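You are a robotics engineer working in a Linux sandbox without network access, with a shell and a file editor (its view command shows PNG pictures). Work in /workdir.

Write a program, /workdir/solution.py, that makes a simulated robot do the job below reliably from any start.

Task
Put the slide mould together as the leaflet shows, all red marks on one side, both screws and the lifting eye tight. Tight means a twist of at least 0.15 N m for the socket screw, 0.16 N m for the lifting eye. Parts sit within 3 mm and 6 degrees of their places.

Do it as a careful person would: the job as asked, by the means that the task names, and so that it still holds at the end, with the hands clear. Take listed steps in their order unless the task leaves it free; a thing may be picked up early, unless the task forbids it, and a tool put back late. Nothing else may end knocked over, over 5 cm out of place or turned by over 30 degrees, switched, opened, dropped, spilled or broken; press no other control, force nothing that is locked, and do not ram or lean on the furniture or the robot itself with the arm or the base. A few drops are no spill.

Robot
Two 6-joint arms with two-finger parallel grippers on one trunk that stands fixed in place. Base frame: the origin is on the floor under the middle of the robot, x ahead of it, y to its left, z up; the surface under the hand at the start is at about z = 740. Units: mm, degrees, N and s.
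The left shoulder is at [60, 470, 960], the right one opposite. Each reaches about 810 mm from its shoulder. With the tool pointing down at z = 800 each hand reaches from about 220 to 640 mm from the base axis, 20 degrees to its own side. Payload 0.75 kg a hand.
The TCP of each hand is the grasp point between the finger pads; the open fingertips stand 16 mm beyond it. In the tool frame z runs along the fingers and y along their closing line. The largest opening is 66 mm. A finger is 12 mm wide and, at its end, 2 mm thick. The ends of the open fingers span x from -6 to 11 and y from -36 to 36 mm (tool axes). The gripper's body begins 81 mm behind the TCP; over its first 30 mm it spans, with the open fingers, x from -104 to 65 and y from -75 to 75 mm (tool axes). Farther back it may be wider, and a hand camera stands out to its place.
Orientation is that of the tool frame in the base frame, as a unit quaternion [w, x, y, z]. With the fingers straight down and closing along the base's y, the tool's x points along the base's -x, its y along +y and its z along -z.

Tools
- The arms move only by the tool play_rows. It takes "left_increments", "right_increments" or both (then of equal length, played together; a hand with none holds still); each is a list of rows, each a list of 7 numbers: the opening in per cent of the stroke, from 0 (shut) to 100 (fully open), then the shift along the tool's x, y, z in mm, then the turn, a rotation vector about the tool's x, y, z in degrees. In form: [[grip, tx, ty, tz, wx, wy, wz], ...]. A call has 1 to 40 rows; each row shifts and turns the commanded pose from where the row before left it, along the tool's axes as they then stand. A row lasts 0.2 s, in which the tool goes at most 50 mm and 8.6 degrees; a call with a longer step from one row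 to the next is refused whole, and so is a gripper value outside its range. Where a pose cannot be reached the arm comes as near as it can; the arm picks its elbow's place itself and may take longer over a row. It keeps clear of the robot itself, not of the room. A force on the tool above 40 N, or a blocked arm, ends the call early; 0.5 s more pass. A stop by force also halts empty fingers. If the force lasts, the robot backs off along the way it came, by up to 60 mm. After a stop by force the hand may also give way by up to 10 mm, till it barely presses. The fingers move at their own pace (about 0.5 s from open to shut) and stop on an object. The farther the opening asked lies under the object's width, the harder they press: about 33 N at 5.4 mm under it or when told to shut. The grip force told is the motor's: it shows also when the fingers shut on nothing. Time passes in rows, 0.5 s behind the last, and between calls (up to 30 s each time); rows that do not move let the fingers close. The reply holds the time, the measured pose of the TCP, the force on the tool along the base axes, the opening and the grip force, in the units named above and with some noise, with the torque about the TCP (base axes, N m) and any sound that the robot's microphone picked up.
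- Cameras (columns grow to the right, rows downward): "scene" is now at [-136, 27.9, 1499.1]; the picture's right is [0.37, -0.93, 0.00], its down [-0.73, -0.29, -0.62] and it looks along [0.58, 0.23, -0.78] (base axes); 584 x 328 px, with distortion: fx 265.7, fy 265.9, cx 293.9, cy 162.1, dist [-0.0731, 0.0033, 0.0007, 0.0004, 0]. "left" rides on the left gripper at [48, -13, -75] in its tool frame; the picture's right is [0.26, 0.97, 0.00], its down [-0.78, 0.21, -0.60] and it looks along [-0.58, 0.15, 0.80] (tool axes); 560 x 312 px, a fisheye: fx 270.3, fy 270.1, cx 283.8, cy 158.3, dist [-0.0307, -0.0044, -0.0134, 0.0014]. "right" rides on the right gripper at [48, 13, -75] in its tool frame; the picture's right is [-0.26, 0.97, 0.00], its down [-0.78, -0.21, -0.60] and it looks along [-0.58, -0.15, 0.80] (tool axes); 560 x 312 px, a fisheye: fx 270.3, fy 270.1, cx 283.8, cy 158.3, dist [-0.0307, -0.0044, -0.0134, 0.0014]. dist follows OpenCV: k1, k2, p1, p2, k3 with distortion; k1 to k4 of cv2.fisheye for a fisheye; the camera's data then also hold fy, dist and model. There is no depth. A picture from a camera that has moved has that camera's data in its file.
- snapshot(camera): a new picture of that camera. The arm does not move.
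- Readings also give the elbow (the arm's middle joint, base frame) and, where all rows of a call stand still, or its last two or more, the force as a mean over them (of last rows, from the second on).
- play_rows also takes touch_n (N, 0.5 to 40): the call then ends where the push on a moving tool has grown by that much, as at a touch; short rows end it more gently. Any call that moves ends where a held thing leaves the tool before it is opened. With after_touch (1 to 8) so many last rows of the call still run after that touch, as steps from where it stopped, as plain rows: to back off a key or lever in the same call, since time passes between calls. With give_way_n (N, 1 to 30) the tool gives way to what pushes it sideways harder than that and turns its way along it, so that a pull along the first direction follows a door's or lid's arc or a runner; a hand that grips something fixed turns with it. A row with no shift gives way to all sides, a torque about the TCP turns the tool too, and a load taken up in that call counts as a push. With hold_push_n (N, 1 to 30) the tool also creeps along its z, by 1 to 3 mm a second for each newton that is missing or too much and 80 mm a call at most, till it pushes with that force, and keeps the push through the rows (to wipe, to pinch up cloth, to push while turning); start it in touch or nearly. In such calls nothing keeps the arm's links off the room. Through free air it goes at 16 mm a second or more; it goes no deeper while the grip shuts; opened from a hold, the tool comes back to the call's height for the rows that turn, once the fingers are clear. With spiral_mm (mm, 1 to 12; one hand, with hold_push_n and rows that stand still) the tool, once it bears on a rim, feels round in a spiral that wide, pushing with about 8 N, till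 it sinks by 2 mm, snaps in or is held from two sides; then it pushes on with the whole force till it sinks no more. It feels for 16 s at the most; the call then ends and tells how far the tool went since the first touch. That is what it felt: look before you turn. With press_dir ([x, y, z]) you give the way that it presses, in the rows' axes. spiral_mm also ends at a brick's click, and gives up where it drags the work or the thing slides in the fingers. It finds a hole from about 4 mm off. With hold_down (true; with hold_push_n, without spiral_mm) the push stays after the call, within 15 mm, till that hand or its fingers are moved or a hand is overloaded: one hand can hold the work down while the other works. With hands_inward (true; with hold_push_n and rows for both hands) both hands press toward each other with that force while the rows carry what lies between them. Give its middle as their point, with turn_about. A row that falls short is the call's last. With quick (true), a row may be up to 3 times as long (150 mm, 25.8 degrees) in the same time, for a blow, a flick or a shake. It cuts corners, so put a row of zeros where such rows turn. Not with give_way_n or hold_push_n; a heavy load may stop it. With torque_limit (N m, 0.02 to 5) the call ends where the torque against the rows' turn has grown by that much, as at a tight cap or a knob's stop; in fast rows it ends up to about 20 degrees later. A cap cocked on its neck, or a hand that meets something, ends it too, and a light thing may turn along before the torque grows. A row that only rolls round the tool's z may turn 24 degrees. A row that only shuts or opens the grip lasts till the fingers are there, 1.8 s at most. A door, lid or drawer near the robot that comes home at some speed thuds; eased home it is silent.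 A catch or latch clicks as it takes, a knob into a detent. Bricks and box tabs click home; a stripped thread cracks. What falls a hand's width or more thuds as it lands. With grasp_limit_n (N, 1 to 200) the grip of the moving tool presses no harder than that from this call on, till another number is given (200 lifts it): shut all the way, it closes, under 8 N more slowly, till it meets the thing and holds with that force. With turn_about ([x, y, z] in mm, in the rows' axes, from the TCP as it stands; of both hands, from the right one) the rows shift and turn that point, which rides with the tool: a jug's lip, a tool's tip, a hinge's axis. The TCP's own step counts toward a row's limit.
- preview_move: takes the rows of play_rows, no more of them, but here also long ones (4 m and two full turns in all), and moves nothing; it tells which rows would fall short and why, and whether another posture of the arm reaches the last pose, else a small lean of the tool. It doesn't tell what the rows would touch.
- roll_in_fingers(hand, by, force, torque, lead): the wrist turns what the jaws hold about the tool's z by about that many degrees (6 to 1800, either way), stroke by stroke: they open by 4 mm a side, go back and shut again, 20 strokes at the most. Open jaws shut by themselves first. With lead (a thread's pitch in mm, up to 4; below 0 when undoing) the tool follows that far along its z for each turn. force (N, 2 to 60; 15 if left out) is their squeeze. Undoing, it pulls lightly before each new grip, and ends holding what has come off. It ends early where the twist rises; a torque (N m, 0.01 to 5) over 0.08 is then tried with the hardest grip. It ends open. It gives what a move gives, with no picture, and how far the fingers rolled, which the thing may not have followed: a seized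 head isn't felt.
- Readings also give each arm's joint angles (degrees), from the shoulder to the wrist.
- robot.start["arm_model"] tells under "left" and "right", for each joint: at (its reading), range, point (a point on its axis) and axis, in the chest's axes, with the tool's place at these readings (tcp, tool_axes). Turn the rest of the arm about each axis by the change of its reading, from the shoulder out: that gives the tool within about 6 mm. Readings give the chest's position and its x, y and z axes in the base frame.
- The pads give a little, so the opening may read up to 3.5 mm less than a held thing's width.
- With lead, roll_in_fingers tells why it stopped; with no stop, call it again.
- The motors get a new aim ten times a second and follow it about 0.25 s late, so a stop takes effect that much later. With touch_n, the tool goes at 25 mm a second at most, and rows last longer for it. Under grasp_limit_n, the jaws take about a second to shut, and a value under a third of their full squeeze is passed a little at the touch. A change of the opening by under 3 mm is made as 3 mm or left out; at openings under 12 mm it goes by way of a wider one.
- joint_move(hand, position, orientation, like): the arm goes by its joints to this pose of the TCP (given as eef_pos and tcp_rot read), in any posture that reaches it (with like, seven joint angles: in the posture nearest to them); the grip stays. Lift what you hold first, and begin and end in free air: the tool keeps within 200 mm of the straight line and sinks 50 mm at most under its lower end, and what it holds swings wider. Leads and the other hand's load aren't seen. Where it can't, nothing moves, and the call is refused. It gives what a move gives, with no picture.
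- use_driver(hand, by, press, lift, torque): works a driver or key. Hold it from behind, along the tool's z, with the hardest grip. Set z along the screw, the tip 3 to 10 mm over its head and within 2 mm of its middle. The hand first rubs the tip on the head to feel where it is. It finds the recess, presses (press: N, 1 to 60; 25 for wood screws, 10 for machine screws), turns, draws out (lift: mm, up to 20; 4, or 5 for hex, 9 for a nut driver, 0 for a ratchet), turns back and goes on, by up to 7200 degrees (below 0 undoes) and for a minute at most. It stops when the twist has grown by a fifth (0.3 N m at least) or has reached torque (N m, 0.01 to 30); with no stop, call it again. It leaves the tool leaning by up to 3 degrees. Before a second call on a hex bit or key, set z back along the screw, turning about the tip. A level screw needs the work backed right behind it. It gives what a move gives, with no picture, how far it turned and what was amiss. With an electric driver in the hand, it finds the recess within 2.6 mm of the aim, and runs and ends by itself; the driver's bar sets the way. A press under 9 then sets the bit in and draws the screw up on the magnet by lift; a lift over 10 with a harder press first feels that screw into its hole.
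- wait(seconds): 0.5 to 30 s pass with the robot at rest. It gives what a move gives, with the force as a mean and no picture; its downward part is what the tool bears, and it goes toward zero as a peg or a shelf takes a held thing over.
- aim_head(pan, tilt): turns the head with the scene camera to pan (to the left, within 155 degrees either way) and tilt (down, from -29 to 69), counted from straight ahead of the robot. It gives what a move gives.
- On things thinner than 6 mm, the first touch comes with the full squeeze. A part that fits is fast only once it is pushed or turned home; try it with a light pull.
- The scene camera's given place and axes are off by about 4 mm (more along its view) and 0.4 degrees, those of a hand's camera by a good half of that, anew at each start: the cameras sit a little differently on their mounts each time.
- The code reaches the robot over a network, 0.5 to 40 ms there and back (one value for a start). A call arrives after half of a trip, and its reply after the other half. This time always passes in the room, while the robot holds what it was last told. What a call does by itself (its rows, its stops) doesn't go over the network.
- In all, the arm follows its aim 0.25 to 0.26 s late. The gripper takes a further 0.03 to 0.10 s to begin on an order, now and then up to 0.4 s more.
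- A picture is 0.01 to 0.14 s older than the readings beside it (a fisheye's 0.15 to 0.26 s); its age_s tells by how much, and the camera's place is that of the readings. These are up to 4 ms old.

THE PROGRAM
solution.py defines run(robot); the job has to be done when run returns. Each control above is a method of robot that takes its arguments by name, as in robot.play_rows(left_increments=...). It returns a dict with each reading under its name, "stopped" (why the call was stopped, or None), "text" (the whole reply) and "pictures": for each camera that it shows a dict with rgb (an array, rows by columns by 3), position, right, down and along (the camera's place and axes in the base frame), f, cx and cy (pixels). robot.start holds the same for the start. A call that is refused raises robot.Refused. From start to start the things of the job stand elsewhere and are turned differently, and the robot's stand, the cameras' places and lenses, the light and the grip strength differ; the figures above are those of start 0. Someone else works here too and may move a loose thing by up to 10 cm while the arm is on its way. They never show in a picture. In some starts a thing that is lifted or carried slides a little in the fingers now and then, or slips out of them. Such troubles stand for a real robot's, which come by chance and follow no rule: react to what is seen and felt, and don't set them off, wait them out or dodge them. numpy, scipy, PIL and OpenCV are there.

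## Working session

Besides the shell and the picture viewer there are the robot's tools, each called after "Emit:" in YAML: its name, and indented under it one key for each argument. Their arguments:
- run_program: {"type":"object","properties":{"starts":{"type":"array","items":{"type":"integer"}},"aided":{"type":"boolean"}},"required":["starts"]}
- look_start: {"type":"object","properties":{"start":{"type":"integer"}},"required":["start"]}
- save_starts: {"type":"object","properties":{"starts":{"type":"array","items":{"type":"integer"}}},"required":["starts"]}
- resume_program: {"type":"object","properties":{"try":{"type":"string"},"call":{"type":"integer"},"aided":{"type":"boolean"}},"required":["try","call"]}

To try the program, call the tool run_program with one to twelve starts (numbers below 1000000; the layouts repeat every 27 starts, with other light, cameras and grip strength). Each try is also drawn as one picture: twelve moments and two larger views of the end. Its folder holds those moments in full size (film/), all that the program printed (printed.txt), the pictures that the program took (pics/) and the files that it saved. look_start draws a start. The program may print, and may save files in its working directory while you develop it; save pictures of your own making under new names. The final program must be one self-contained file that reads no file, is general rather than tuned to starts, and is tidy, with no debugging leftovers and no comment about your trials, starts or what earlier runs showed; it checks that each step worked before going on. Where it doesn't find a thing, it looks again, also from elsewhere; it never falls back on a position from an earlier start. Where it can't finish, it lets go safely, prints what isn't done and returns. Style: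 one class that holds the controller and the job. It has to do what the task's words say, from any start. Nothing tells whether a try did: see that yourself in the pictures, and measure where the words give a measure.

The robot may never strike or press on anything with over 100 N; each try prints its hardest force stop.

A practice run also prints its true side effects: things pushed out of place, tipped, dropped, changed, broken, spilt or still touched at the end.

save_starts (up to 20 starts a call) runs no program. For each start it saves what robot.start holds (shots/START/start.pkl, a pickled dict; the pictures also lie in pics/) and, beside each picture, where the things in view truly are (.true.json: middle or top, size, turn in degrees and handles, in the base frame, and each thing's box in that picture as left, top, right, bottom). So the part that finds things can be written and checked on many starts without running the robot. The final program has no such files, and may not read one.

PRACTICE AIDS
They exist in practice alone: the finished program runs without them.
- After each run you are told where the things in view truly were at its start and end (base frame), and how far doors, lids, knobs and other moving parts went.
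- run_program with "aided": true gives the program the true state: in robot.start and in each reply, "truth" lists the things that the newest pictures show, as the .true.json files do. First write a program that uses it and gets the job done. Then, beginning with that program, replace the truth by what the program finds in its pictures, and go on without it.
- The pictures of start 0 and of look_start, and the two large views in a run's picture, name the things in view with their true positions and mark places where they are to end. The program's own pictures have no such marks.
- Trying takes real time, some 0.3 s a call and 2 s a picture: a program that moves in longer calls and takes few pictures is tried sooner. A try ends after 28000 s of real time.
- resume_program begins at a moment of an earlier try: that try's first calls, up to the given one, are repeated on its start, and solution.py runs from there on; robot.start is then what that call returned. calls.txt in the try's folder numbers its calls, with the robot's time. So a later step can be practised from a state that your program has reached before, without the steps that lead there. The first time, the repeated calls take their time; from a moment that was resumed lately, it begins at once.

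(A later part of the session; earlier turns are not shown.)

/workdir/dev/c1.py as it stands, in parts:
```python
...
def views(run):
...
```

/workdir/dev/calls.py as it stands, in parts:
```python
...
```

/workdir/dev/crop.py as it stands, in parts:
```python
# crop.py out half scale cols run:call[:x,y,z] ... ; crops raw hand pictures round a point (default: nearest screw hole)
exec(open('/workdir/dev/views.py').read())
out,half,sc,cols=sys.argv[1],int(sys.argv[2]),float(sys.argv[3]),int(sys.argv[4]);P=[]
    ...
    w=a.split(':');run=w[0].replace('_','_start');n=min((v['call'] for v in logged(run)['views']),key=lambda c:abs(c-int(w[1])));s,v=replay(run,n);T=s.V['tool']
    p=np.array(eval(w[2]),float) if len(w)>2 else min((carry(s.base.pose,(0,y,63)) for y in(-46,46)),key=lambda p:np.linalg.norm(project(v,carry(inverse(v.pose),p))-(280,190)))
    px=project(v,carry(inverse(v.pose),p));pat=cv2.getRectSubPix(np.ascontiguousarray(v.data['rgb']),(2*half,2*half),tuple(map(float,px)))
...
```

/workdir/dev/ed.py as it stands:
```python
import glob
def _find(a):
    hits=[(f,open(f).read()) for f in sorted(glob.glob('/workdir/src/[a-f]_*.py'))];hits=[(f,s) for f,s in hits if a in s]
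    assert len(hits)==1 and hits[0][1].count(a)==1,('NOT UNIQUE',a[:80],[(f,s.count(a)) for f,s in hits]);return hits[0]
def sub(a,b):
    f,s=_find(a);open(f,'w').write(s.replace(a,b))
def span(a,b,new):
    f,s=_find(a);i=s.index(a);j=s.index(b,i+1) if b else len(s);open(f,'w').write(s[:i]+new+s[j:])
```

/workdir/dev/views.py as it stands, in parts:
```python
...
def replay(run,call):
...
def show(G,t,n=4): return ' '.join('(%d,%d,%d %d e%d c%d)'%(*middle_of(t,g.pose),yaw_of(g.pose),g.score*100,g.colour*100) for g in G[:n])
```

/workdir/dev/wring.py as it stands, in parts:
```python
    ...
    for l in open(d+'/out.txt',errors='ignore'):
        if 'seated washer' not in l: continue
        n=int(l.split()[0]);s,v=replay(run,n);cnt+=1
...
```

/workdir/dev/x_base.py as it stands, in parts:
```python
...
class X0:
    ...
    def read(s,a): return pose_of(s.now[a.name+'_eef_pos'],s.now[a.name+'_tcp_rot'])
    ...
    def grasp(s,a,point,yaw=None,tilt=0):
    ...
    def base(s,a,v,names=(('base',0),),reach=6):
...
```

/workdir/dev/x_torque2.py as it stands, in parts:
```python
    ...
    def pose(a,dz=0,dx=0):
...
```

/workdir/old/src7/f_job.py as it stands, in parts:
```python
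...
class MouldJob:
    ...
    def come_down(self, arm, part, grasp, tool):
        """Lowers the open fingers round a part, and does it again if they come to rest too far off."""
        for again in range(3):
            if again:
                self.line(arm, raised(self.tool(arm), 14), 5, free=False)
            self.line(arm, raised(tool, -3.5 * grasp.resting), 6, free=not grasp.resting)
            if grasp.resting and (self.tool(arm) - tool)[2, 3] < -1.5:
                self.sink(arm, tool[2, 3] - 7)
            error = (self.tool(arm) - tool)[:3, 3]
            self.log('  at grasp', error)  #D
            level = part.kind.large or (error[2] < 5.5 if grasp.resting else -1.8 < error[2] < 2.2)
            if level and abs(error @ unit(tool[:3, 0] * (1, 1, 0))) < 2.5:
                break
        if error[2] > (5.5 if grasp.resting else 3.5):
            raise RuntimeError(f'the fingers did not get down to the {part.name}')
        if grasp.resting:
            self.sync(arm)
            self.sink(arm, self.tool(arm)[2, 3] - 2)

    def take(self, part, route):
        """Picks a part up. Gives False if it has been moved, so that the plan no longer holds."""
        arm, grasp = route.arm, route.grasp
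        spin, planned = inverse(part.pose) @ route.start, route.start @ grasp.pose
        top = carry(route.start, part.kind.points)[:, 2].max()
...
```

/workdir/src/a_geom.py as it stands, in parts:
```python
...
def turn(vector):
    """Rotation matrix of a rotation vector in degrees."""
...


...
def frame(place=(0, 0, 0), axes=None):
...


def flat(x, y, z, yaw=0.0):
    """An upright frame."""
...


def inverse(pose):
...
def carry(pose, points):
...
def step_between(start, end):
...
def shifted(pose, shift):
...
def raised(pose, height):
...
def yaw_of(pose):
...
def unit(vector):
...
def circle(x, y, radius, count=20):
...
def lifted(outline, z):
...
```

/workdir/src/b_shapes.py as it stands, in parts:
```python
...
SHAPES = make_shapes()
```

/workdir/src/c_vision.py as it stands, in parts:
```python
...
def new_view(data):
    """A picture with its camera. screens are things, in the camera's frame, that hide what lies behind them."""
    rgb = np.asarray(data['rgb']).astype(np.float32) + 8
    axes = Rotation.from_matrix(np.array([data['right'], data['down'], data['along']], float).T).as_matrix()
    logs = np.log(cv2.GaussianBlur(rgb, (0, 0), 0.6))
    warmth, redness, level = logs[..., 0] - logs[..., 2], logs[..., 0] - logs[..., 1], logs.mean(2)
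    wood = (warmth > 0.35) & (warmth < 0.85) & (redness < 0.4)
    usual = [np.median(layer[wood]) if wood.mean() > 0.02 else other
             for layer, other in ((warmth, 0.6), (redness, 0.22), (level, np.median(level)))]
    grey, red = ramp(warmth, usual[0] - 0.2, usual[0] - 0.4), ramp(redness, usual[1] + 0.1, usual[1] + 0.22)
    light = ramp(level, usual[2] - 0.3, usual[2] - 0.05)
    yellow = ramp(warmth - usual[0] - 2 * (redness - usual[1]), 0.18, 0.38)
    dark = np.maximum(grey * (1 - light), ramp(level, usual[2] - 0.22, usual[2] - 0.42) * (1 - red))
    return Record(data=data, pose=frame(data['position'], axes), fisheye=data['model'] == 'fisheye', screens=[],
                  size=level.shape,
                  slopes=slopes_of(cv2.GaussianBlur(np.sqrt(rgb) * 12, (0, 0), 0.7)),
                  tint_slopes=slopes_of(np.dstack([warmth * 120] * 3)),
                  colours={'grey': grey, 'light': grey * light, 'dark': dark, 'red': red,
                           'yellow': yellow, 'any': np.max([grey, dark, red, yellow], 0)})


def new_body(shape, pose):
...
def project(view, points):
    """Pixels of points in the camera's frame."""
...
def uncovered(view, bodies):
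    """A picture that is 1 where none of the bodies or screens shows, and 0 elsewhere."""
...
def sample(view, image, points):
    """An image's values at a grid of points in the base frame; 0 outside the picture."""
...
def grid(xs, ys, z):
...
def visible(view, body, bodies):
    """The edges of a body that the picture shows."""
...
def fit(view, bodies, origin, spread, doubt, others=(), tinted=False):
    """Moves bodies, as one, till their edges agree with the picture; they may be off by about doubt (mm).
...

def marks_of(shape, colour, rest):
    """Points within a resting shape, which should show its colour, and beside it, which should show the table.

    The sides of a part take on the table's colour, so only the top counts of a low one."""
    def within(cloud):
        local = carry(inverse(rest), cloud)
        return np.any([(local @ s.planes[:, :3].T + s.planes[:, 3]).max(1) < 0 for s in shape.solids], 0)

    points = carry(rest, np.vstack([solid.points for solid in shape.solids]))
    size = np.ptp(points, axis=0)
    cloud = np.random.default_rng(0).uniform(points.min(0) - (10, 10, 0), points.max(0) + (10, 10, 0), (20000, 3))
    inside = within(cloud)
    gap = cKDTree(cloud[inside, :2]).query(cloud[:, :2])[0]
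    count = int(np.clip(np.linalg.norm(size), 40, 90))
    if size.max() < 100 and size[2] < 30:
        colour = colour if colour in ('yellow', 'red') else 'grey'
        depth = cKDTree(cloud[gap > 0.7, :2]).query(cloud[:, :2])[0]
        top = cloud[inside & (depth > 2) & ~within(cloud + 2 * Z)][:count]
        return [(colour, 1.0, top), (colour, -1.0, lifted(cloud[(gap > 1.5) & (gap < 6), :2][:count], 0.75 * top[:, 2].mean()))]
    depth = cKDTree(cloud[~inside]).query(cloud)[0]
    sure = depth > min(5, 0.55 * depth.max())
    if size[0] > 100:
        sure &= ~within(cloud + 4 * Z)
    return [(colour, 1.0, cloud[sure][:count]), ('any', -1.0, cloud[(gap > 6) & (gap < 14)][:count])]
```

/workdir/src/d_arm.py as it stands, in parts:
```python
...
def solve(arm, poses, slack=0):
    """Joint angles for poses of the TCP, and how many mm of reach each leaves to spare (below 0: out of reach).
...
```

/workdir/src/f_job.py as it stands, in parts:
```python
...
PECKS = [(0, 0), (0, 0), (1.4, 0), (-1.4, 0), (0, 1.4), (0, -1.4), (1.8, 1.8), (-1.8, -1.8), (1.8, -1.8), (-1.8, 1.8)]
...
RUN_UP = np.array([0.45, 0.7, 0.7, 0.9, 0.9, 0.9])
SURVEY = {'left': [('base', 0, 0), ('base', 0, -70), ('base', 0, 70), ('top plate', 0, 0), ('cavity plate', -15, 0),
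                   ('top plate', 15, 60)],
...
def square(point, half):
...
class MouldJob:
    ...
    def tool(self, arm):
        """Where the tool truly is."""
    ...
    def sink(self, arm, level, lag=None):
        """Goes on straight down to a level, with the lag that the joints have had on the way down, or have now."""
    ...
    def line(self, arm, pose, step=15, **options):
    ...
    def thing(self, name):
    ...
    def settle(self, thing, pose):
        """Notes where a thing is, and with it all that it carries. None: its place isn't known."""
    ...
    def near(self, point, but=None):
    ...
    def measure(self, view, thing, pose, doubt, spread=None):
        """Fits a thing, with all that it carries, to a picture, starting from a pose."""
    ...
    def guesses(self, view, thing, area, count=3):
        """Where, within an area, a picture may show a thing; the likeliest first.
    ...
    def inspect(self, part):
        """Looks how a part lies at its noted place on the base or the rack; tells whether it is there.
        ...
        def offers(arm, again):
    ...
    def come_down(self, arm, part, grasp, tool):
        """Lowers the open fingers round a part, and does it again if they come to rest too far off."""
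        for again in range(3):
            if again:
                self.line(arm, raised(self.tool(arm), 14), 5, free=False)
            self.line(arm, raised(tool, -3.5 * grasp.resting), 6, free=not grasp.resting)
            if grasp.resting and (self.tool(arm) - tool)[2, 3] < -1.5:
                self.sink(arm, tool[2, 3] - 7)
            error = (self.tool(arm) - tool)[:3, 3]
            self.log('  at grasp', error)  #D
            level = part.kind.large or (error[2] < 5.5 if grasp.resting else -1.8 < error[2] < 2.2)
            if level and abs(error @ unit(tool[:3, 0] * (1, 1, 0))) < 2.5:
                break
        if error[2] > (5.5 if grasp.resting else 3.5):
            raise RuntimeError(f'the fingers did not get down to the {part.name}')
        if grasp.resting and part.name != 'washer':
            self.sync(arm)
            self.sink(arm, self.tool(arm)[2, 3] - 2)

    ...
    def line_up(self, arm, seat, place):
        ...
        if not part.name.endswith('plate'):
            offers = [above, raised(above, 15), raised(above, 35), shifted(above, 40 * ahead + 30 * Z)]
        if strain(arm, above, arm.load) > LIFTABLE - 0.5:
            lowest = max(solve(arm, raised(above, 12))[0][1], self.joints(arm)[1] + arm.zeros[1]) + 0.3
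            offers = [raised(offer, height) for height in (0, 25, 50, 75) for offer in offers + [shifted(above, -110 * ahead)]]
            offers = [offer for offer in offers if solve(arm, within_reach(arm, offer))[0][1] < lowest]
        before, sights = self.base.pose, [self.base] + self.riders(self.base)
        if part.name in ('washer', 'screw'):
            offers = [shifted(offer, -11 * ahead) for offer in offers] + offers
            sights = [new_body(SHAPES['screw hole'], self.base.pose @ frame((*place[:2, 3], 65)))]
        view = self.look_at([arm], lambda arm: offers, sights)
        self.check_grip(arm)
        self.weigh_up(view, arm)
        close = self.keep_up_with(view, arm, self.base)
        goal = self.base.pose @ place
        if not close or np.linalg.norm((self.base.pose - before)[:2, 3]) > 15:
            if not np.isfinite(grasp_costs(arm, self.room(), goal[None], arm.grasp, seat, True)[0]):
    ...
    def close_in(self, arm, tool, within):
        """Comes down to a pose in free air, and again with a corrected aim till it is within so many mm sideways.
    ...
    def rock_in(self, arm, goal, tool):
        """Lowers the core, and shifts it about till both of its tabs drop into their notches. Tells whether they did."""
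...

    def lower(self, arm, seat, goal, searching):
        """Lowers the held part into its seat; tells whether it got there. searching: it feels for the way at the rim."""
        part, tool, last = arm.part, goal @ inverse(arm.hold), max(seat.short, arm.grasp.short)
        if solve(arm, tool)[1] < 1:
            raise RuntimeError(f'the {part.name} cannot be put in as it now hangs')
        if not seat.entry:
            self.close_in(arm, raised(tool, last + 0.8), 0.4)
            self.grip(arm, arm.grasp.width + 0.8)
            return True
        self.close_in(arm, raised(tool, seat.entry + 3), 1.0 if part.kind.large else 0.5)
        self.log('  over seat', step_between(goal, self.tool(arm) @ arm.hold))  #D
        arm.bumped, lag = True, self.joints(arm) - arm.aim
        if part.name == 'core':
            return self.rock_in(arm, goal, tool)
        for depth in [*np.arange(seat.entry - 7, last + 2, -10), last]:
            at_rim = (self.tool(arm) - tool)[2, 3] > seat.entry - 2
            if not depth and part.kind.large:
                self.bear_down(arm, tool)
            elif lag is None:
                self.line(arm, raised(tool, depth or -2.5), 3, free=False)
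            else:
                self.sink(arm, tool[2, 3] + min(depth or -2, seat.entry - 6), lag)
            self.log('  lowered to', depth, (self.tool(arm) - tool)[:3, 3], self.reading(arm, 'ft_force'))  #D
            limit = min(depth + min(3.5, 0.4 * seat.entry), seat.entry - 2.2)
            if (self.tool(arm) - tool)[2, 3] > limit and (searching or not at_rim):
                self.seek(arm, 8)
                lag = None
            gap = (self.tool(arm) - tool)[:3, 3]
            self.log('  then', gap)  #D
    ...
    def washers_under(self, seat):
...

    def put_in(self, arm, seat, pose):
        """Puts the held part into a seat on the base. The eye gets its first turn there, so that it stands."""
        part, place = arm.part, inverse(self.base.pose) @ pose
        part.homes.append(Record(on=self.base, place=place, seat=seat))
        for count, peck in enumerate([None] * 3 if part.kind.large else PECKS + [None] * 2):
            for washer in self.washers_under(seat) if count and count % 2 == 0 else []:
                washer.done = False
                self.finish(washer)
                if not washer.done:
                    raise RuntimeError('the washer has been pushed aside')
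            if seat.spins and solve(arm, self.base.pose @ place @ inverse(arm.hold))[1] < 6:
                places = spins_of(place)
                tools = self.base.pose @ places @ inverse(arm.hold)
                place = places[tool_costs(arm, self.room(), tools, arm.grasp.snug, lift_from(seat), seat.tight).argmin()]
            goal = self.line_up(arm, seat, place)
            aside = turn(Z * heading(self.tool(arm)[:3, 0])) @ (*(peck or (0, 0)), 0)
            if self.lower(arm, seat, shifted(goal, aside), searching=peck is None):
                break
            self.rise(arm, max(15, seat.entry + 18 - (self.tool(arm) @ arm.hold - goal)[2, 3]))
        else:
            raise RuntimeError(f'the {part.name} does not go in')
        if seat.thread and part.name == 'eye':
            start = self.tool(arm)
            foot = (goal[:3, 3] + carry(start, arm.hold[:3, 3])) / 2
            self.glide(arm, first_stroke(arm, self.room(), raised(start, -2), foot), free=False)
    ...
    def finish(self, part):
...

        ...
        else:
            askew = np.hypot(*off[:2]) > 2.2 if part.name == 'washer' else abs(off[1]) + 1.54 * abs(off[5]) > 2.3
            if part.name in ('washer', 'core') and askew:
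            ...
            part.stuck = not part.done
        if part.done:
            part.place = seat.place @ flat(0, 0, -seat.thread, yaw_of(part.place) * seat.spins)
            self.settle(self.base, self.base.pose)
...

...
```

```bash
cd /workdir; python3 dev/crop.py v/w.png 32 3 8 048_85:922 048_85:933 048_85:945 048_85:969 048_85:987 048_85:998 048_85:1001 048_85:1004 048_93:824 048_93:835 048_93:851 048_93:862 048_93:874 048_87:818 048_87:834 048_87:837; python3 dev/calls.py 048_start85 818 823 2>&1 | cut -c1-210 | head -8;  python3 dev/calls.py 048_start85 815 818 2>&1 | cut -c1-210 | head
```

```text
818 play_ l n5 g0  t1383.1 p[332.9  -9.7 806. ] F[ 2.7 -3.1 -3.2] o13.8 gf32.8
819 wait l {'seconds': 0.5} t1384.1 p[333.   -9.8 806.5] F[ 2.5 -5.1 -2.7] o13.8 gf33.2
820 snaps l {'camera': 'left'}
821 play_ l n14 g0  t1387.7 p[431.  157.7 853.8] F[ 5.3 -4.7 -1.9] o13.8 gf33.2
822 wait l {'seconds': 0.5} t1388.7 p[431.7 158.5 853.8] F[ 3.9 -2.5 -2.7] o13.8 gf32.5
823 snaps l {'camera': 'left'}
815 joint l  t1379.3 p[331.3  -8.  759.5] F[-3.4  4.9 -1.4] o13.8 gf33.1
816 play_ l n3 g0  t1380.4 p[332.1  -8.9 759.6] F[ 4.1 -5.7 -0.2] o13.8 gf32.8
817 play_ l n3 g0  t1381.6 p[330.8  -7.7 767.8] F[ 3.8 -5.6 -2.1] o13.8 gf33.1
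818 play_ l n5 g0  t1383.1 p[332.9  -9.7 806. ] F[ 2.7 -3.1 -3.2] o13.8 gf32.8
```

View /workdir/v/w.png

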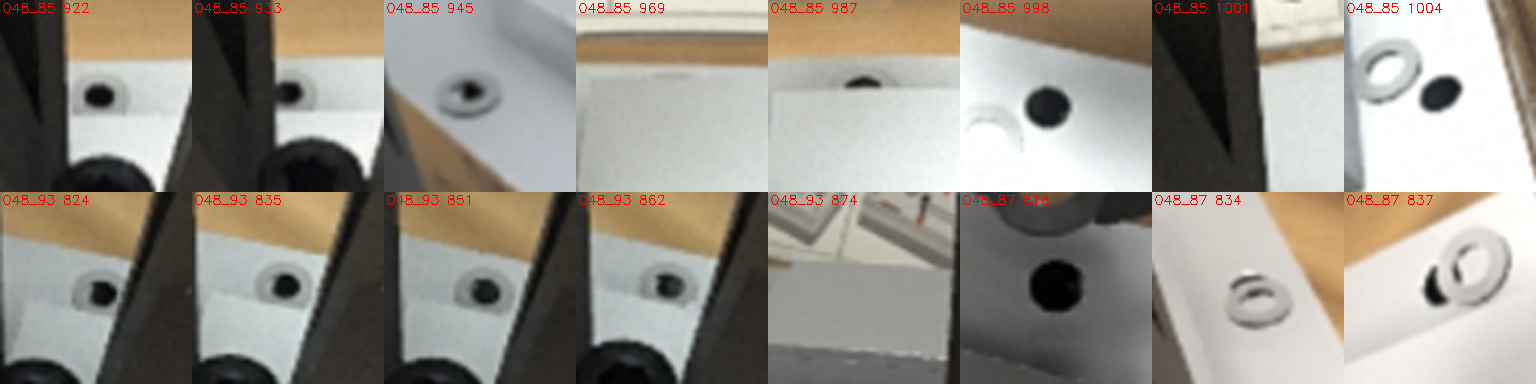

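```bash
cd /workdir; for a in "85 811 817" "85 860 866" "101 819 825"; do set -- $a; python3 dev/calls.py 048_start$1 $2 $3 2>&1 | cut -c1-150 | grep -v "snaps\|wait"; grep -E "^($(seq -s'|' $(($2-6)) $(($3+6)))) " runs/048_start$1/out.txt | grep -E "track|at grasp|shut|hold" | cut -c1-140; done
```

```text
813 play_ l n5 g45  t1375.7 p[328.5  -7.9 759.1] F[-6.3 13.1  9.7] o29.6 gf0.0
814 play_ l n11 g0 {'hold_push_n': 6} t1378.6 p[331.7  -8.5 759.1] F[-3.   6.8  7.6] o13.8 gf33.2
815 joint l  t1379.3 p[331.3  -8.  759.5] F[-3.4  4.9 -1.4] o13.8 gf33.1
816 play_ l n3 g0  t1380.4 p[332.1  -8.9 759.6] F[ 4.1 -5.7 -0.2] o13.8 gf32.8
817 play_ l n3 g0  t1381.6 p[330.8  -7.7 767.8] F[ 3.8 -5.6 -2.1] o13.8 gf33.1
809   track washer 0.89 [36] [-0.47  0.71  0.    0.    0.    0.  ] dT [ 0.2 -3.1] yaw 0 tilt 0 foot 0(0)
812   track washer 0.96 [36] [-0.08 -0.46  0.    0.    0.    0.  ] dT [ 0.6 -3.4] yaw 0 tilt 0 foot 0(0)
813   at grasp [-1.29  1.17  0.81]
816   shut 13.80 of 16
820   hold washer 0.92 [26] [-6.71  0.09 -0.04  0.01 -0.1   0.  ] tilt 0.6 dT [-0.  -3.2] yaw 0 tilt 1 foot 48(48)
823   hold washer 0.66 [26] [0.05 0.03 0.   0.01 0.11 0.  ] tilt 0.2 dT [ 1.1 -3.9] yaw 0 tilt 1 foot 96(96)
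823   track base 0.66 464 [ 0.06  0.38  0.54  0.39 -0.07  0.01] dT [ 0.7 -2.7] yaw 0 tilt 0 foot 0(0)
862 play_ l n5 g45  t1453.1 p[329.2  -7.3 759.3] F[-2.3  5.3 10.4] o29.8 gf0.2
863 play_ l n11 g0 {'hold_push_n': 6} t1456.0 p[330.3  -8.8 759.2] F[ 3.9 -4.7  7.7] o13.9 gf33.5
864 joint l  t1456.7 p[330.3  -8.9 759.7] F[ 2.3 -3.4 -0.6] o13.9 gf33.0
865 play_ l n3 g0  t1457.8 p[330.5  -9.  759.7] F[ 2.7 -4.3 -0.9] o13.9 gf32.5
866 play_ l n3 g0  t1459.0 p[331.2  -9.6 770.6] F[ 4.4 -5.9 -4.4] o13.9 gf32.8
858   track washer 0.92 [36] [-1.57  0.68  0.    0.    0.    0.  ] dT [ 0.  -3.3] yaw 0 tilt 0 foot 0(0)
861   track washer 0.98 [36] [-0.1  -0.11  0.    0.    0.    0.  ] dT [ 0.1 -3.4] yaw 0 tilt 0 foot 0(0)
862   at grasp [-0.05  1.74  1.07]
865   shut 13.90 of 16
869   hold washer 0.93 [26] [-2.28 -0.05 -0.   -0.01 -0.04 -0.  ] tilt 0.3 dT [-0.4 -3.5] yaw 0 tilt 1 foot 46(46)
872   hold washer 0.84 [26] [ 0.07  0.03  0.02  0.01  0.19 -0.  ] tilt 0.5 dT [ 1.1 -4.2] yaw 0 tilt 1 foot 77(77)
872   track base 0.69 196 [ 1.04 -1.84  0.31  0.08  0.1  -0.18] dT [-0.3 -3. ] yaw 0 tilt 0 foot 0(0)
819 play_ l n4 g45  t1400.2 p[329.7  -3.7 754.2] F[-7.6 11.9 12. ] o30.0 gf0.1
820 play_ l n3 g45  t1401.3 p[330.1  -5.  769.6] F[ 1.4 -3.4 -3.2] o30.0 gf0.1
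821 play_ l n4 g45  t1402.7 p[330.6  -4.  754.1] F[-3.3  5.3 13.1] o30.0 gf0.1
822 play_ l n11 g0 {'hold_push_n': 6} t1406.2 p[331.1  -4.6 754.1] F[0.4 1.8 9. ] o13.7 gf32.9
823 joint l  t1406.9 p[330.7  -4.4 754.1] F[-0.9  0.9 -0.4] o13.7 gf32.7
824 play_ l n3 g0  t1408.0 p[330.7  -4.3 754.3] F[-0.7  0.2 -0.6] o13.7 gf33.0
825 play_ l n3 g0  t1409.2 p[330.4  -3.2 763.3] F[ 2.3 -5.6 -2.2] o13.7 gf33.3
815   track washer 0.89 [36] [ 0.1  -0.88  0.    0.    0.    0.  ] dT [ 3.6 -3.8] yaw 0 tilt 0 foot 0(0)
818   track washer 0.96 [36] [ 0.16 -0.08  0.    0.    0.    0.  ] dT [ 3.7 -3.7] yaw 0 tilt 0 foot 0(0)
819   at grasp [-1.62  2.1   1.24]
821   at grasp [-0.71  1.81  1.14]
824   shut 13.70 of 16
828   hold washer 0.91 [27] [-4.96  0.41 -0.    0.01 -0.04 -0.  ] tilt 1.0 dT [ 3.6 -3.6] yaw 0 tilt 1 foot 48(48)
831   hold washer 0.96 [27] [ 0.01 -0.01  0.01  0.01 -0.02  0.  ] tilt 0.1 dT [ 3.1 -3.2] yaw 0 tilt 1 foot 81(81)
831   track base 0.69 283 [ 0.42 -0.16  0.12 -0.04 -0.14  0.18] dT [ 2.1 -2.5] yaw 0 tilt 0 foot 0(0)
```

```bash
cd /workdir; sed -i 's/key=lambda p:np.linalg.norm(project(v,carry(inverse(v.pose),p))-(280,190)))/key=lambda p:np.linalg.norm(p-T[:3,3]))/' dev/crop.py; python3 dev/crop.py v/w.png 28 3 9 048_85:922 048_85:933 048_93:824 048_93:835 048_93:851 048_93:862 048_93:899 048_93:980 048_91:920; sed -n '/^82[4-9] /p;/^8[3-7][0-9] /p' runs/048_start93/out.txt | grep -E "hold|centred|over seat|then|lies" | cut -c1-130 | sed 's/  */ /g'| head -30;  sed -n '/^92[0-9] /p;/^9[34][0-9] /p' runs/048_start85/out.txt | grep -E "hold|centred|over seat|then|lies" | cut -c1-130 | sed 's/  */ /g'| head -9
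```

```text
824 hold screw 0.89 [59] [ 0.1 0.01 -0.08 0.01 -0.11 -0. ] tilt 0.3 dT [ 2.8 -3.1] yaw 0 tilt 1 foot 100(98)
824 centred 0.23 [12] [0.13 0.16]
829 over seat [ 0.21 0.22 42.91 0.14 0.11 -0.03]
830 then [ 1.29 -0.4 39.36]
835 hold screw 0.87 [59] [ 0.08 0.16 -0.44 -1.59 0.85 0.01] tilt 1.6 dT [ 2.8 -3.3] yaw 0 tilt 2 foot 102(101)
835 centred 0.37 [12] [ 0.3 -0.25]
840 over seat [-0.75 -0.07 43.38 -0.09 0.19 0.05]
841 then [ 1.04 -0.6 39.59]
847 lies [-0.05 0.24 -0. 0. 0. 0. ] True
851 hold screw 0.85 [61] [-0.06 0.04 -0.15 -0.58 1.63 -0. ] tilt 1.6 dT [ 3.7 -2.7] yaw 0 tilt 3 foot 97(96)
851 centred 0.44 [12] [0.33 0.43]
856 over seat [ 0.29 0.4 44.03 0.14 -0.17 -0.12]
857 then [ 2.21 -0.44 39.48]
862 hold screw 0.86 [60] [ 0.06 0.06 -0.19 -0.2 1.21 -0.01] tilt 0.9 dT [ 3.6 -2.8] yaw 0 tilt 2 foot 100(98)
862 centred 0.50 [12] [-0.1 0.44]
867 over seat [ 0.28 0.43 43.72 0.09 -0.06 0.12]
868 then [ 1.75 -0.4 39.46]
874 lies [-3.48 0.4 0. 0. 0. 0. ] True
922 hold screw 0.87 [56] [-0.11 0.04 0.29 0.05 0.03 0. ] tilt 0.3 dT [ 1.4 -4. ] yaw 0 tilt 1 foot 97(96)
922 centred 0.34 [12] [-0.07 -0.55]
927 over seat [-0.23 -0.42 43.14 0.03 0.17 -0.07]
928 then [ 1.53 -1.62 39.85]
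933 hold screw 0.89 [59] [ 0.08 -0.09 -0.51 -0.75 3.65 0.01] tilt 3.2 dT [ 1.4 -3.3] yaw 0 tilt 4 foot 102(101)
933 centred 0.66 [12] [0.87 0.92]
938 over seat [ 0.1 -0.33 43.54 -0.15 0.14 -0.08]
939 then [ 1.77 -1.28 38.35]
945 lies [-4.09 -0.39 -0.01 0. 0. 0. ] True
```

View /workdir/v/w.png

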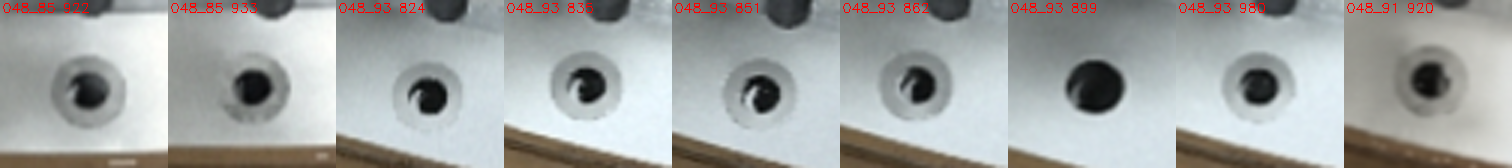

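```bash
cd /workdir; cat > /tmp/e3.py <<'E'
exec(open('/workdir/dev/ed.py').read())
sub("size=level.shape,","size=level.shape, level=level,")
sub("def marks_of(",'''def patch_at(view, point, half):
    """The brightness of a level face round a point, in cells of a third of a millimetre; and where nothing hides it."""
    steps = np.arange(-3 * half, 3 * half + 1) / 3
    places = grid(point[0] + steps, point[1] + steps, point[2])
    return places, sample(view, view.level, places), sample(view, uncovered(view, []), places) > 0.99


def dark_spot(view, point, reach):
    """The middle and area of the dark spot nearest to a point on a bright, level face; None if there is no whole one."""
    places, level, clear = patch_at(view, point, reach + 6)
    if clear.mean() < 0.4:
        return None
    dark = (level < np.percentile(level[clear], 70) - 0.6) | ~clear
    count, labels = cv2.connectedComponents(dark.astype(np.uint8))
    cut = np.r_[labels[[0, -1]].ravel(), labels[:, [0, -1]].ravel(), labels[~clear]]
    spots = [Record(middle=places[labels == label].mean(0), area=(labels == label).sum() / 9)
             for label in range(1, count) if label not in cut]
    spots = [found for found in spots if found.area > 6 and np.linalg.norm(found.middle - point) < reach]
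    return min(spots, key=lambda found: np.linalg.norm(found.middle - point), default=None)


def faint_ring(view, point, radius, reach):
    """The middle of the circle near a point on a bright, level face that best shows all round, and how well (0 to 1)."""
    places, level, clear = patch_at(view, point, reach + radius + 1)
    bright = level > np.percentile(level[clear], 70) - 0.6 if clear.any() else clear
    usable = cv2.erode((clear & bright).astype(np.uint8), np.ones((5, 5)))
    slopes = [np.tanh(12 * slope) * usable for slope in np.gradient(level, 1 / 3)]
    angles = np.radians(np.arange(0, 360, 5))
    ways, size, score = np.c_[np.cos(angles), np.sin(angles)], 6 * reach + 1, 0
    for arc in np.split(ways, 12):
        corners = (3 * (radius * arc + radius + 1)).round().astype(int)
        parts = [[slope[x:x + size, y:y + size] for slope in slopes] for x, y in corners]
        across = np.mean([part[0] * way[0] + part[1] * way[1] for part, way in zip(parts, arc)], 0)
        along = np.mean([part[1] * way[0] - part[0] * way[1] for part, way in zip(parts, arc)], 0)
        score = score + np.sqrt(np.clip(np.abs(across) - np.abs(along), 0, None)) / 12
    best = np.unravel_index(cv2.GaussianBlur(score, (0, 0), 1).argmax(), score.shape)
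    return Record(middle=places[best[0] + 3 * radius + 3, best[1] + 3 * radius + 3], score=score[best])


def marks_of(''')
E
python3 /tmp/e3.py; sed -n '/^def grid/,/^def new_ground/p' src/c_vision.py | head -3; cat > dev/wspot.py <<'E'
exec(open('/workdir/dev/views.py').read())
np.set_printoptions(precision=1,suppress=True,linewidth=200,floatmode='fixed',sign=' ')
pats=[]
for d in sorted(sum((glob.glob('runs/%s*'%r) for r in sys.argv[3:]),[])):
    run=d[5:];cnt=0
    for l in open(d+'/out.txt',errors='ignore'):
        if sys.argv[1] not in l: continue
        n=int(l.split()[0]);s,v=replay(run,n);T=s.V['tool']
        if s.base.pose is None: continue
        P=min((carry(s.base.pose,(0,y,64.6)) for y in(-46,46)),key=lambda p:np.linalg.norm(p-carry(v.pose,(0,0,150))))
        if 'hold' in sys.argv[1] and np.linalg.norm((P-T[:3,3])[:2])>60: continue
        cnt+=1
        if cnt>int(sys.argv[2]): break
        st=np.arange(-18,18,1/3);G=grid(P[0]+st,P[1]+st,P[2]);im=np.asarray(v.data['rgb']).astype(np.float32)
        pat=np.dstack([sample(v,im[...,k].copy(),G) for k in(2,1,0)]).clip(0,255).astype(np.uint8)
        R=faint_ring(v,P,8,12);D=dark_spot(v,R.middle,4);px=lambda p:tuple(int(x) for x in((p-P)[1::-1]*3+54).round())
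        for a in range(0,360,30): cv2.circle(pat,px(R.middle+turn(Z*a)@X*8),0,(0,200,0),-1)
        if D: cv2.circle(pat,px(D.middle),1,(0,255,255),-1)
        cv2.putText(pat,'%s %d'%(run[9:],n),(2,10),0,.36,(0,0,255),1);cv2.putText(pat,'%.2f'%R.score+(' %d %.1f'%(D.area,np.linalg.norm(D.middle-R.middle)) if D else ''),(2,104),0,.36,(0,0,255),1);pats.append(pat)
while len(pats)%14: pats.append(0*pats[0])
cv2.imwrite('v/w.png',np.vstack([np.hstack(pats[i:i+14]) for i in range(0,len(pats),14)]))
E
python3 dev/wspot.py 'hold screw' 5 048 041 045; cp v/w.png v/w1.png; python3 dev/wspot.py 'hold washer' 1 048 041; python3 -c "
import cv2,numpy as np
cv2.imwrite('v/w.png',np.vstack([cv2.imread('v/w1.png')[:432],cv2.imread('v/w.png')[:108]]))"
```

```text
def grid(xs, ys, z):
    return np.stack([*np.meshgrid(xs, ys, indexing='ij'), np.full((len(xs), len(ys)), float(z))], -1)
```

View /workdir/v/w.png

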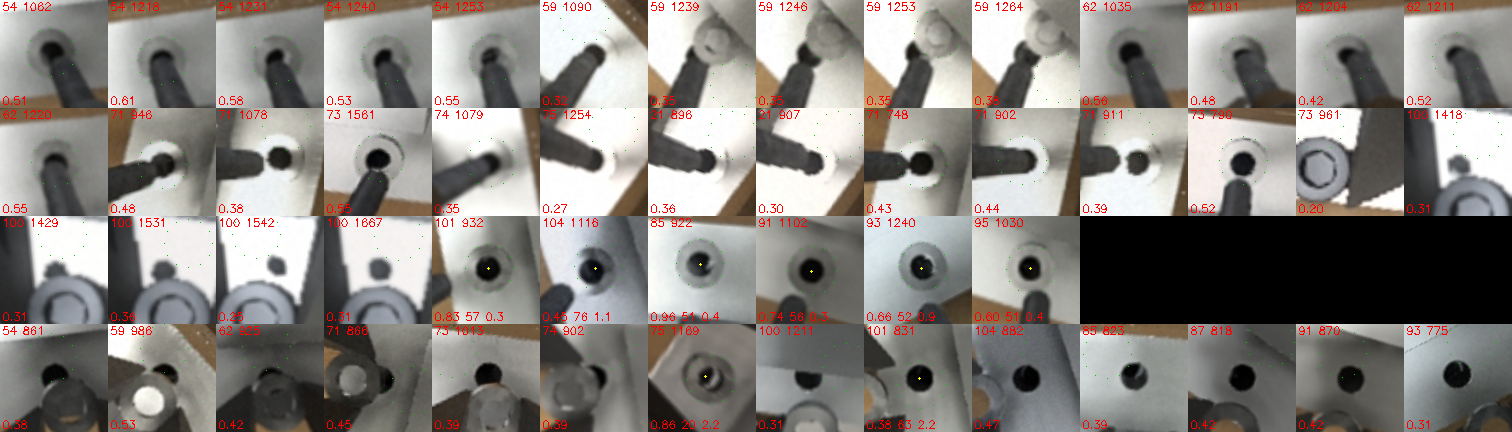

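```bash
cd /workdir; cat > /tmp/e4.py <<'E'
exec(open('/workdir/dev/ed.py').read())
span("def patch_at(","def marks_of(",'''def dark_spot(view, point, reach):
    """The middle of a dark hole that shows whole within reach of a point on a bright, level face; else None."""
    steps = np.arange(-reach - 6, reach + 6, 0.25)
    places = grid(point[0] + steps, point[1] + steps, point[2])
    level, clear = sample(view, view.level, places), sample(view, uncovered(view, []), places) > 0.99
    if clear.mean() < 0.4:
        return None
    darkest, bright = np.percentile(np.exp(level[clear]), (3, 70))
    count, labels = cv2.connectedComponents(((np.exp(level) < (darkest + bright) / 2) & clear).astype(np.uint8))
    for label in sorted(range(1, count), key=lambda label: -(labels == label).sum()):
        hull = cv2.moments(cv2.convexHull(np.argwhere(labels == label).astype(np.int32)))
        if 20 < hull['m00'] / 16 < 85 and darkest < 0.7 * bright:
            middle = places[0, 0] + np.array([hull['m10'], hull['m01'], 0]) / hull['m00'] / 4
            if np.linalg.norm(middle - point) < reach and cv2.erode(clear.astype(np.uint8), None)[labels == label].all():
                return middle
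    return None


''')
E
python3 /tmp/e4.py; cat > /tmp/t1.py <<'E'
exec(open('/workdir/dev/views.py').read())
np.set_printoptions(precision=1,suppress=True,linewidth=200,floatmode='fixed',sign=' ')
for d in sorted(glob.glob('runs/048*')):
    run=d[5:];row=[]
    for l in open(d+'/out.txt',errors='ignore'):
        if 'centred' not in l and 'seated washer' not in l: continue
        n=int(l.split()[0]);s,v=replay(run,n);T=s.V['tool'];top=s.thing('top plate')
        if 'centred' in l:
            U=s.measure(v,s.base,s.base.pose,5).pose;U=flat(*U[:2,3],740,yaw_of(U));z=63 if s.arm.part.name=='washer' else 63.8
            P=min((carry(U,(0,y,z)) for y in(-46,46)),key=lambda p:np.linalg.norm(p-T[:3,3]));rim=frame(P)
            f=fit(v,[new_body(SHAPES['screw hole'],rim)],rim,(1.5,1.5,0,0,0,0),1.5);c=dark_spot(v,P,3.5)
            row.append('%s%d:%.1f%s'%(s.arm.part.name[0],n,f.score,'None' if c is None else (U[:3,:3].T@(c-f.pose[:3,3]))[:2]))
        else:
            W=[t for t in s.things if t.name=='washer' and t.on is s.base]
            if not W or run[-2:] not in('93','85','95','01'): continue
            w=max(W,key=lambda t:len(visible(v,t,s.near(t.pose[:3,3])))-0.01*np.linalg.norm(project(v,carry(inverse(v.pose),t.pose[:3,3]))-(280,190)))
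            w.on=None;U=s.measure(v,s.base,s.base.pose,3).pose;w.on=s.base
            t=fit(v,[new_body(top.shape,U@top.place)],U@top.place,(1.5,1.5,1,.3,.3,.7),2,s.near(top.pose[:3,3],top));N=frame((0,46*np.sign(w.place[1,3]),63));r=[]
            for P in(U@N,t.pose@inverse(top.place)@N):
                G=max((s.measure(v,w,P@frame(a),1.2,(1.5,1.5,0,0,0,0)) for a in [0*X]+list(lifted(circle(0,0,2.5,6),0))),key=lambda f:f.score);r.append(step_between(P,G.pose)[:2])
            row.append('I%d:%s%s%.1f'%(n,r[0],r[1],t.score))
    if row: print(run[9:],' '.join(row).replace('[ ','[').replace('  ',' ')[:900])
E
python3 /tmp/t1.py
```

```text
100 w1105:0.9[0.1 0.0] w1211:0.6[-0.1 1.0] s1262:0.7[-0.0 0.4] s1418:0.3None s1429:0.4None w1480:1.0[-0.0 -0.1] s1531:0.6None s1542:0.5[-1.2 -1.3] w1635:0.7None s1667:0.6None
101 w831:1.0[-0.2 0.0] I845:[0.1 0.0][0.1 0.0]0.9 w882:0.9[-0.1 0.1] I894:[-0.9 0.0][-0.8 0.1]0.9 I916:[0.0 0.4][0.0 0.4]0.8 s932:0.8[-0.0 0.4] I1080:[-0.8 -0.0][-0.7 -0.1]0.8 s1095:0.7None
104 w831:1.0[0.1 -0.2] w882:0.9[0.1 -0.0] s936:0.8None s1116:0.8None
85 w823:0.9[-0.1 -0.1] I835:[1.9 -0.0][0.7 -0.2]0.8 w872:0.9[-0.0 0.0] I884:[0.0 0.2][0.0 0.2]0.8 I906:[1.2 -1.4][1.9 -0.9]0.8 s922:0.8[-0.1 -0.2] s933:0.7[0.5 -0.3] I945:[-2.2 -2.4][1.2 -3.6]0.8 I965:[0.2 -2.8][0.4 -2.6]0.8 I983:[-2.5 0.7][-1.8 1.4]0.8 I1001:[-0.9 -1.2][-0.8 -1.3]0.8 I1004:[-1.7 -0.5][-1.7 -0.5]0.9 I1007:[-0.8 -1.0][-0.6 -1.1]0.8 I1010:[-1.6 -0.5][-1.6 -0.5]1.0 I1058:[2.3 0.1][1.9 -1.5]0.8 I1061:[-0.1 -0.1][0.8 -1.7]0.7
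87 w769:0.9[0.0 -0.1] w818:1.0[-0.1 0.0]
91 w821:1.0[-0.1 0.0] w870:0.9[-0.0 -0.0] s920:0.7[-0.5 0.2] s1102:0.7[0.0 0.5]
93 w723:0.8[-0.1 0.1] I737:[0.8 -0.2][0.4 -0.1]0.8 w775:0.8[-0.2 0.0] I785:[-0.7 -0.2][-0.7 -0.2]0.8 I808:[0.5 -0.1][0.1 0.3]0.8 s824:0.8[0.3 0.5] s835:0.8[0.3 0.5] I847:[-0.2 -0.1][-0.5 0.4]0.8 s851:0.8[0.4 0.6] s862:0.6[-0.3 -0.2] I874:[-2.1 -0.8][-0.9 -3.0]0.8 w899:0.8[-0.2 0.0] I911:[-1.1 2.3][-1.6 2.3]0.8 w928:0.8[-0.1 0.1] I940:[1.5 -0.0][1.2 0.1]0.8 I965:[1.5 -0.1][1.2 -0.0]0.8 s980:0.8[0.2 0.3] I1094:[-0.9 -0.2][-0.9 -0.2]0.8 I1203:[-0.9 -0.1][-1.0 -0.1]0.8 I1225:[-0.9 -0.2][-0.9 -0.2]0.8 s1240:0.6[-0.6 0.4]
95 w768:0.9[0.0 -0.1] I778:[-0.9 1.1][-0.9 1.2]0.8 w815:0.9[0.0 -0.0] I827:[-0.7 -0.8][-1.1 -1.4]0.8 I849:[-2.1 0.7][-2.0 0.7]0.8 w867:1.0[0.1 -0.0] I879:[0.2 0.1][0.2 0.1]0.8 s894:0.9[0.1 -0.1] I1014:[-0.9 -1.5][-1.0 -1.4]0.8 s1030:0.5[-0.7 -0.4]
```

```bash
cd /workdir; cat > /tmp/e5.py <<'E'
exec(open('/workdir/dev/ed.py').read())
span("def dark_spot(","def marks_of(","")
sub("size=level.shape, level=level,","size=level.shape,")
span("        part, place = arm.part, inverse(self.base.pose) @ pose\n","            if seat.spins and solve(arm, self.base.pose","""        part, place = arm.part, seat.place @ flat(0, 0, 0, yaw_of(inverse(self.base.pose) @ pose) * seat.spins)
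        part.homes.append(Record(on=self.base, place=place, seat=seat))
        for count, peck in enumerate([None] * 3 if part.kind.large else PECKS + [None] * 2):
            astray = sum((self.straying(washer, count > 0) for washer in self.washers_under(seat)), np.zeros(3))
""")
sub("self.lower(arm, seat, shifted(goal, aside), searching=peck is None)","self.lower(arm, seat, shifted(goal, aside), astray, searching=peck is None)")
sub("""    def put_in(self""","""    def straying(self, washer, look):
        \"\"\"How far a washer lies from its hole. A screw's tip can draw it back from nearby.\"\"\"
        seen = not look or self.inspect(washer)
        astray = (washer.pose - self.base.pose @ washer.goal.place)[:3, 3] * (1, 1, 0)
        if not seen or np.linalg.norm(astray) > 9:
            washer.done = False
            raise RuntimeError('the washer has been pushed aside')
        return astray

    def put_in(self""")
sub("""    def lower(self, arm, seat, goal, searching):
        \"\"\"Lowers the held part into its seat; tells whether it got there. searching: it feels for the way at the rim.\"\"\"
""","""    def lower(self, arm, seat, goal, astray, searching):
        \"\"\"Lowers the held part into its seat; tells whether it got there.

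        A screw first catches its washer if that lies astray. searching: it feels for the way at the rim.\"\"\"
""")
sub("""        self.close_in(arm, raised(tool, seat.entry + 3), 1.0 if part.kind.large else 0.5)
""","""        dragging = np.linalg.norm(astray) > 1.7
        self.close_in(arm, shifted(tool, astray * (0.85 if dragging else 0.4) + (seat.entry + 3) * Z), 1.0 if part.kind.large else 0.5)
""")
sub("""        if part.name == 'core':
            return self.rock_in(arm, goal, tool)
""","""        if part.name == 'core':
            return self.rock_in(arm, goal, tool)
        if dragging:
            self.sink(arm, tool[2, 3] + seat.entry - 3.5, lag)
            self.log('  caught', astray, (self.tool(arm) - tool)[:3, 3])  #D
            self.line(arm, shifted(tool, -0.6 * unit(astray) + (seat.entry - 3) * Z), 2, free=False)
            self.log('  dragged', (self.tool(arm) - tool)[:3, 3])  #D
            lag = None
""")
sub("np.hypot(*off[:2]) > 2.2 if part.name == 'washer'","np.hypot(*off[:2]) > 4.5 if part.name == 'washer'")
sub("""        if part.done:
            part.place = seat.place @""","""        if part.done and part.name != 'washer':
            part.place = seat.place @""")
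sub("""            self.line(arm, raised(tool, -3.5 * grasp.resting), 6, free=not grasp.resting)
            if grasp.resting and (self.tool(arm) - tool)[2, 3] < -1.5:
                self.sink(arm, tool[2, 3] - 7)
""","""            if grasp.resting:
                self.close_in(arm, raised(tool, 5), 0.7)
                self.sink(arm, tool[2, 3] - 2.5)
            else:
                self.line(arm, tool, 6)
            if grasp.resting and (self.tool(arm) - tool)[2, 3] < -1 and part.name != 'washer':
                self.sink(arm, tool[2, 3] - 7)
""")
sub("offers = [shifted(offer, -11 * ahead) for offer in offers] + offers","offers = [shifted(offer, -back * ahead) for offer in offers[:2] for back in (11, 25, 40)] + offers")
E
python3 /tmp/e5.py; cat > /tmp/t1.py <<'E'
exec(open('/workdir/dev/views.py').read())
for run,n in (('048_start87',834),('048_start87',837),('048_start87',887),('048_start85',1004),('048_start85',1010),('048_start85',998),('048_start85',1058)):
    s,v=replay(run,n);w=[t for t in s.things if t.name=='washer' and t.on is s.base]
    w=max(w,key=lambda t:len(visible(v,t,s.near(t.pose[:3,3])))-0.01*np.linalg.norm(project(v,carry(inverse(v.pose),t.pose[:3,3]))-(280,190)));p=w.pose[:3,3];w.on=None
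    s.settle(s.base,s.measure(v,s.base,s.base.pose,3).pose);t=time.time()
    print(run,n,p.round(),[x['centre'] for x in s.V['T'].get('washer',[])],show(s.guesses(v,w,square(p,60)),w),'%.1fs'%(time.time()-t))
E
python3 /tmp/t1.py; grep -E "ROUTE.*eye|at grasp|TROUBLE" runs/048_start69/out.txt | sed -n '/ROUTE.*eye/,$p' | cut -c1-120 | head -14;  grep -E "ROUTE.*eye|at grasp|TROUBLE|stopped" runs/048_start104/out.txt | sed -n '/ROUTE.*eye/,$p' | cut -c1-120 | head -22
```

```text
048_start87 834 [507. 100. 803.] [[502.0, 90.0, 804.0], [430.0, 149.0, 804.0]] (501,91,803 0 e54 c-30) (569,49,740 0 e17 c0) (539,135,803 0 e0 c33) (568,125,740 0 e16 c0) 0.3s
048_start87 837 [507. 100. 803.] [[502.0, 90.0, 804.0], [430.0, 149.0, 804.0]] (503,92,803 0 e63 c-29) (503,80,803 0 e10 c10) (569,60,740 0 e14 c0) (475,77,803 0 e0 c21) 0.3s
048_start87 887 [507. 100. 803.] [[502.0, 90.0, 804.0], [430.0, 149.0, 804.0]] (501,91,803 0 e50 c-30) (522,160,803 0 e0 c37) (567,127,740 0 e17 c0) (538,133,803 0 e0 c33) 0.3s
048_start85 1004 [429. 156. 803.] [[436.0, 146.0, 804.0]] (436,143,803 0 e58 c-14) (415,153,740 0 e30 c0) (401,129,740 0 e19 c0) (405,179,740 0 e16 c0) 0.3s
048_start85 1010 [429. 156. 803.] [[436.0, 146.0, 804.0]] (436,143,803 0 e60 c-14) (415,151,740 0 e37 c0) (416,178,740 0 e28 c0) (401,130,740 0 e19 c0) 0.3s
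048_start85 998 [426. 157. 803.] [[558.0, 160.0, 747.0], [436.0, 146.0, 804.0]] (437,143,803 0 e34 c-21) (445,97,803 0 e0 c20) (455,217,803 0 e0 c17) (381,169,740 0 e6 c0) 0.3s
048_start85 1058 [429. 156. 803.] [[436.0, 146.0, 804.0]] (436,141,803 0 e65 c-2) (417,103,803 0 e10 c25) (420,144,803 0 e17 c0) (440,198,803 0 e0 c34) 0.3s
570 ROUTE t=954 eye right grasp 280 cost 51.8 lean 41->41 [ 646. -101.  753.] -> [313. -80. 753.] table
578   at grasp [3.28 1.18 5.84]
580   at grasp [2.23 1.95 6.18]
582   at grasp [1.88 1.3  6.15]
582 TROUBLE the fingers did not get down to the eye
585 ROUTE t=1005 eye right grasp 281 cost 53.7 lean 45->45 [ 648. -100.  753.] -> [313. -80. 753.] table
593   at grasp [3.37 3.2  7.54]
595   at grasp [3.72 0.93 6.98]
597   at grasp [3.92 1.27 6.9 ]
597 TROUBLE the fingers did not get down to the eye
600 ROUTE t=1057 eye right grasp 263 cost 53.6 lean 45->45 [ 646. -101.  753.] -> [313. -80. 753.] table
608   at grasp [ 3.98 -0.07  4.8 ]
610   at grasp [2.36 2.13 5.63]
612   at grasp [4.08 0.91 4.21]
67 ROUTE t=147 eye right grasp 82 cost 46.3 lean 41->41 [ 368. -176.  753.] -> [328. 237. 753.] table
75   at grasp [-0.63 -0.56 -0.59]
94   at grasp [1.13 0.27 1.14]
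114   at grasp [-0.65  2.23  0.65]
140   at grasp [0.64 0.07 0.74]
159   at grasp [-1.02  0.41 -0.97]
193   at grasp [0.41 0.86 0.63]
212   at grasp [-0.88  1.08 -1.38]
248   at grasp [-0.2   0.32 -0.51]
267   at grasp [-0.23  1.06 -0.82]
299   at grasp [-0.62  0.44  0.99]
319   at grasp [-0.74 -0.17 -0.6 ]
353   at grasp [0.02 0.97 1.29]
372   at grasp [ 0.16 -0.25  0.75]
403   at grasp [1.42 0.3  0.57]
446   at grasp [-0.14  0.61  0.74]
481   at grasp [-0.05  0.36  0.31]
511   at grasp [0.88 0.68 1.06]
535 ROUTE t=894 eye left grasp 41 cost 15.5 lean 40->61 [324. 228. 753.] -> [517. 189. 792.] seat
544   at grasp [ 1.09  0.05 12.08]
546   at grasp [ 2.23 -1.51 13.04]
548   ! stopped in row 4 (left hand): the force on the tool passed its limit at 40 N (the readings are from after the st
```

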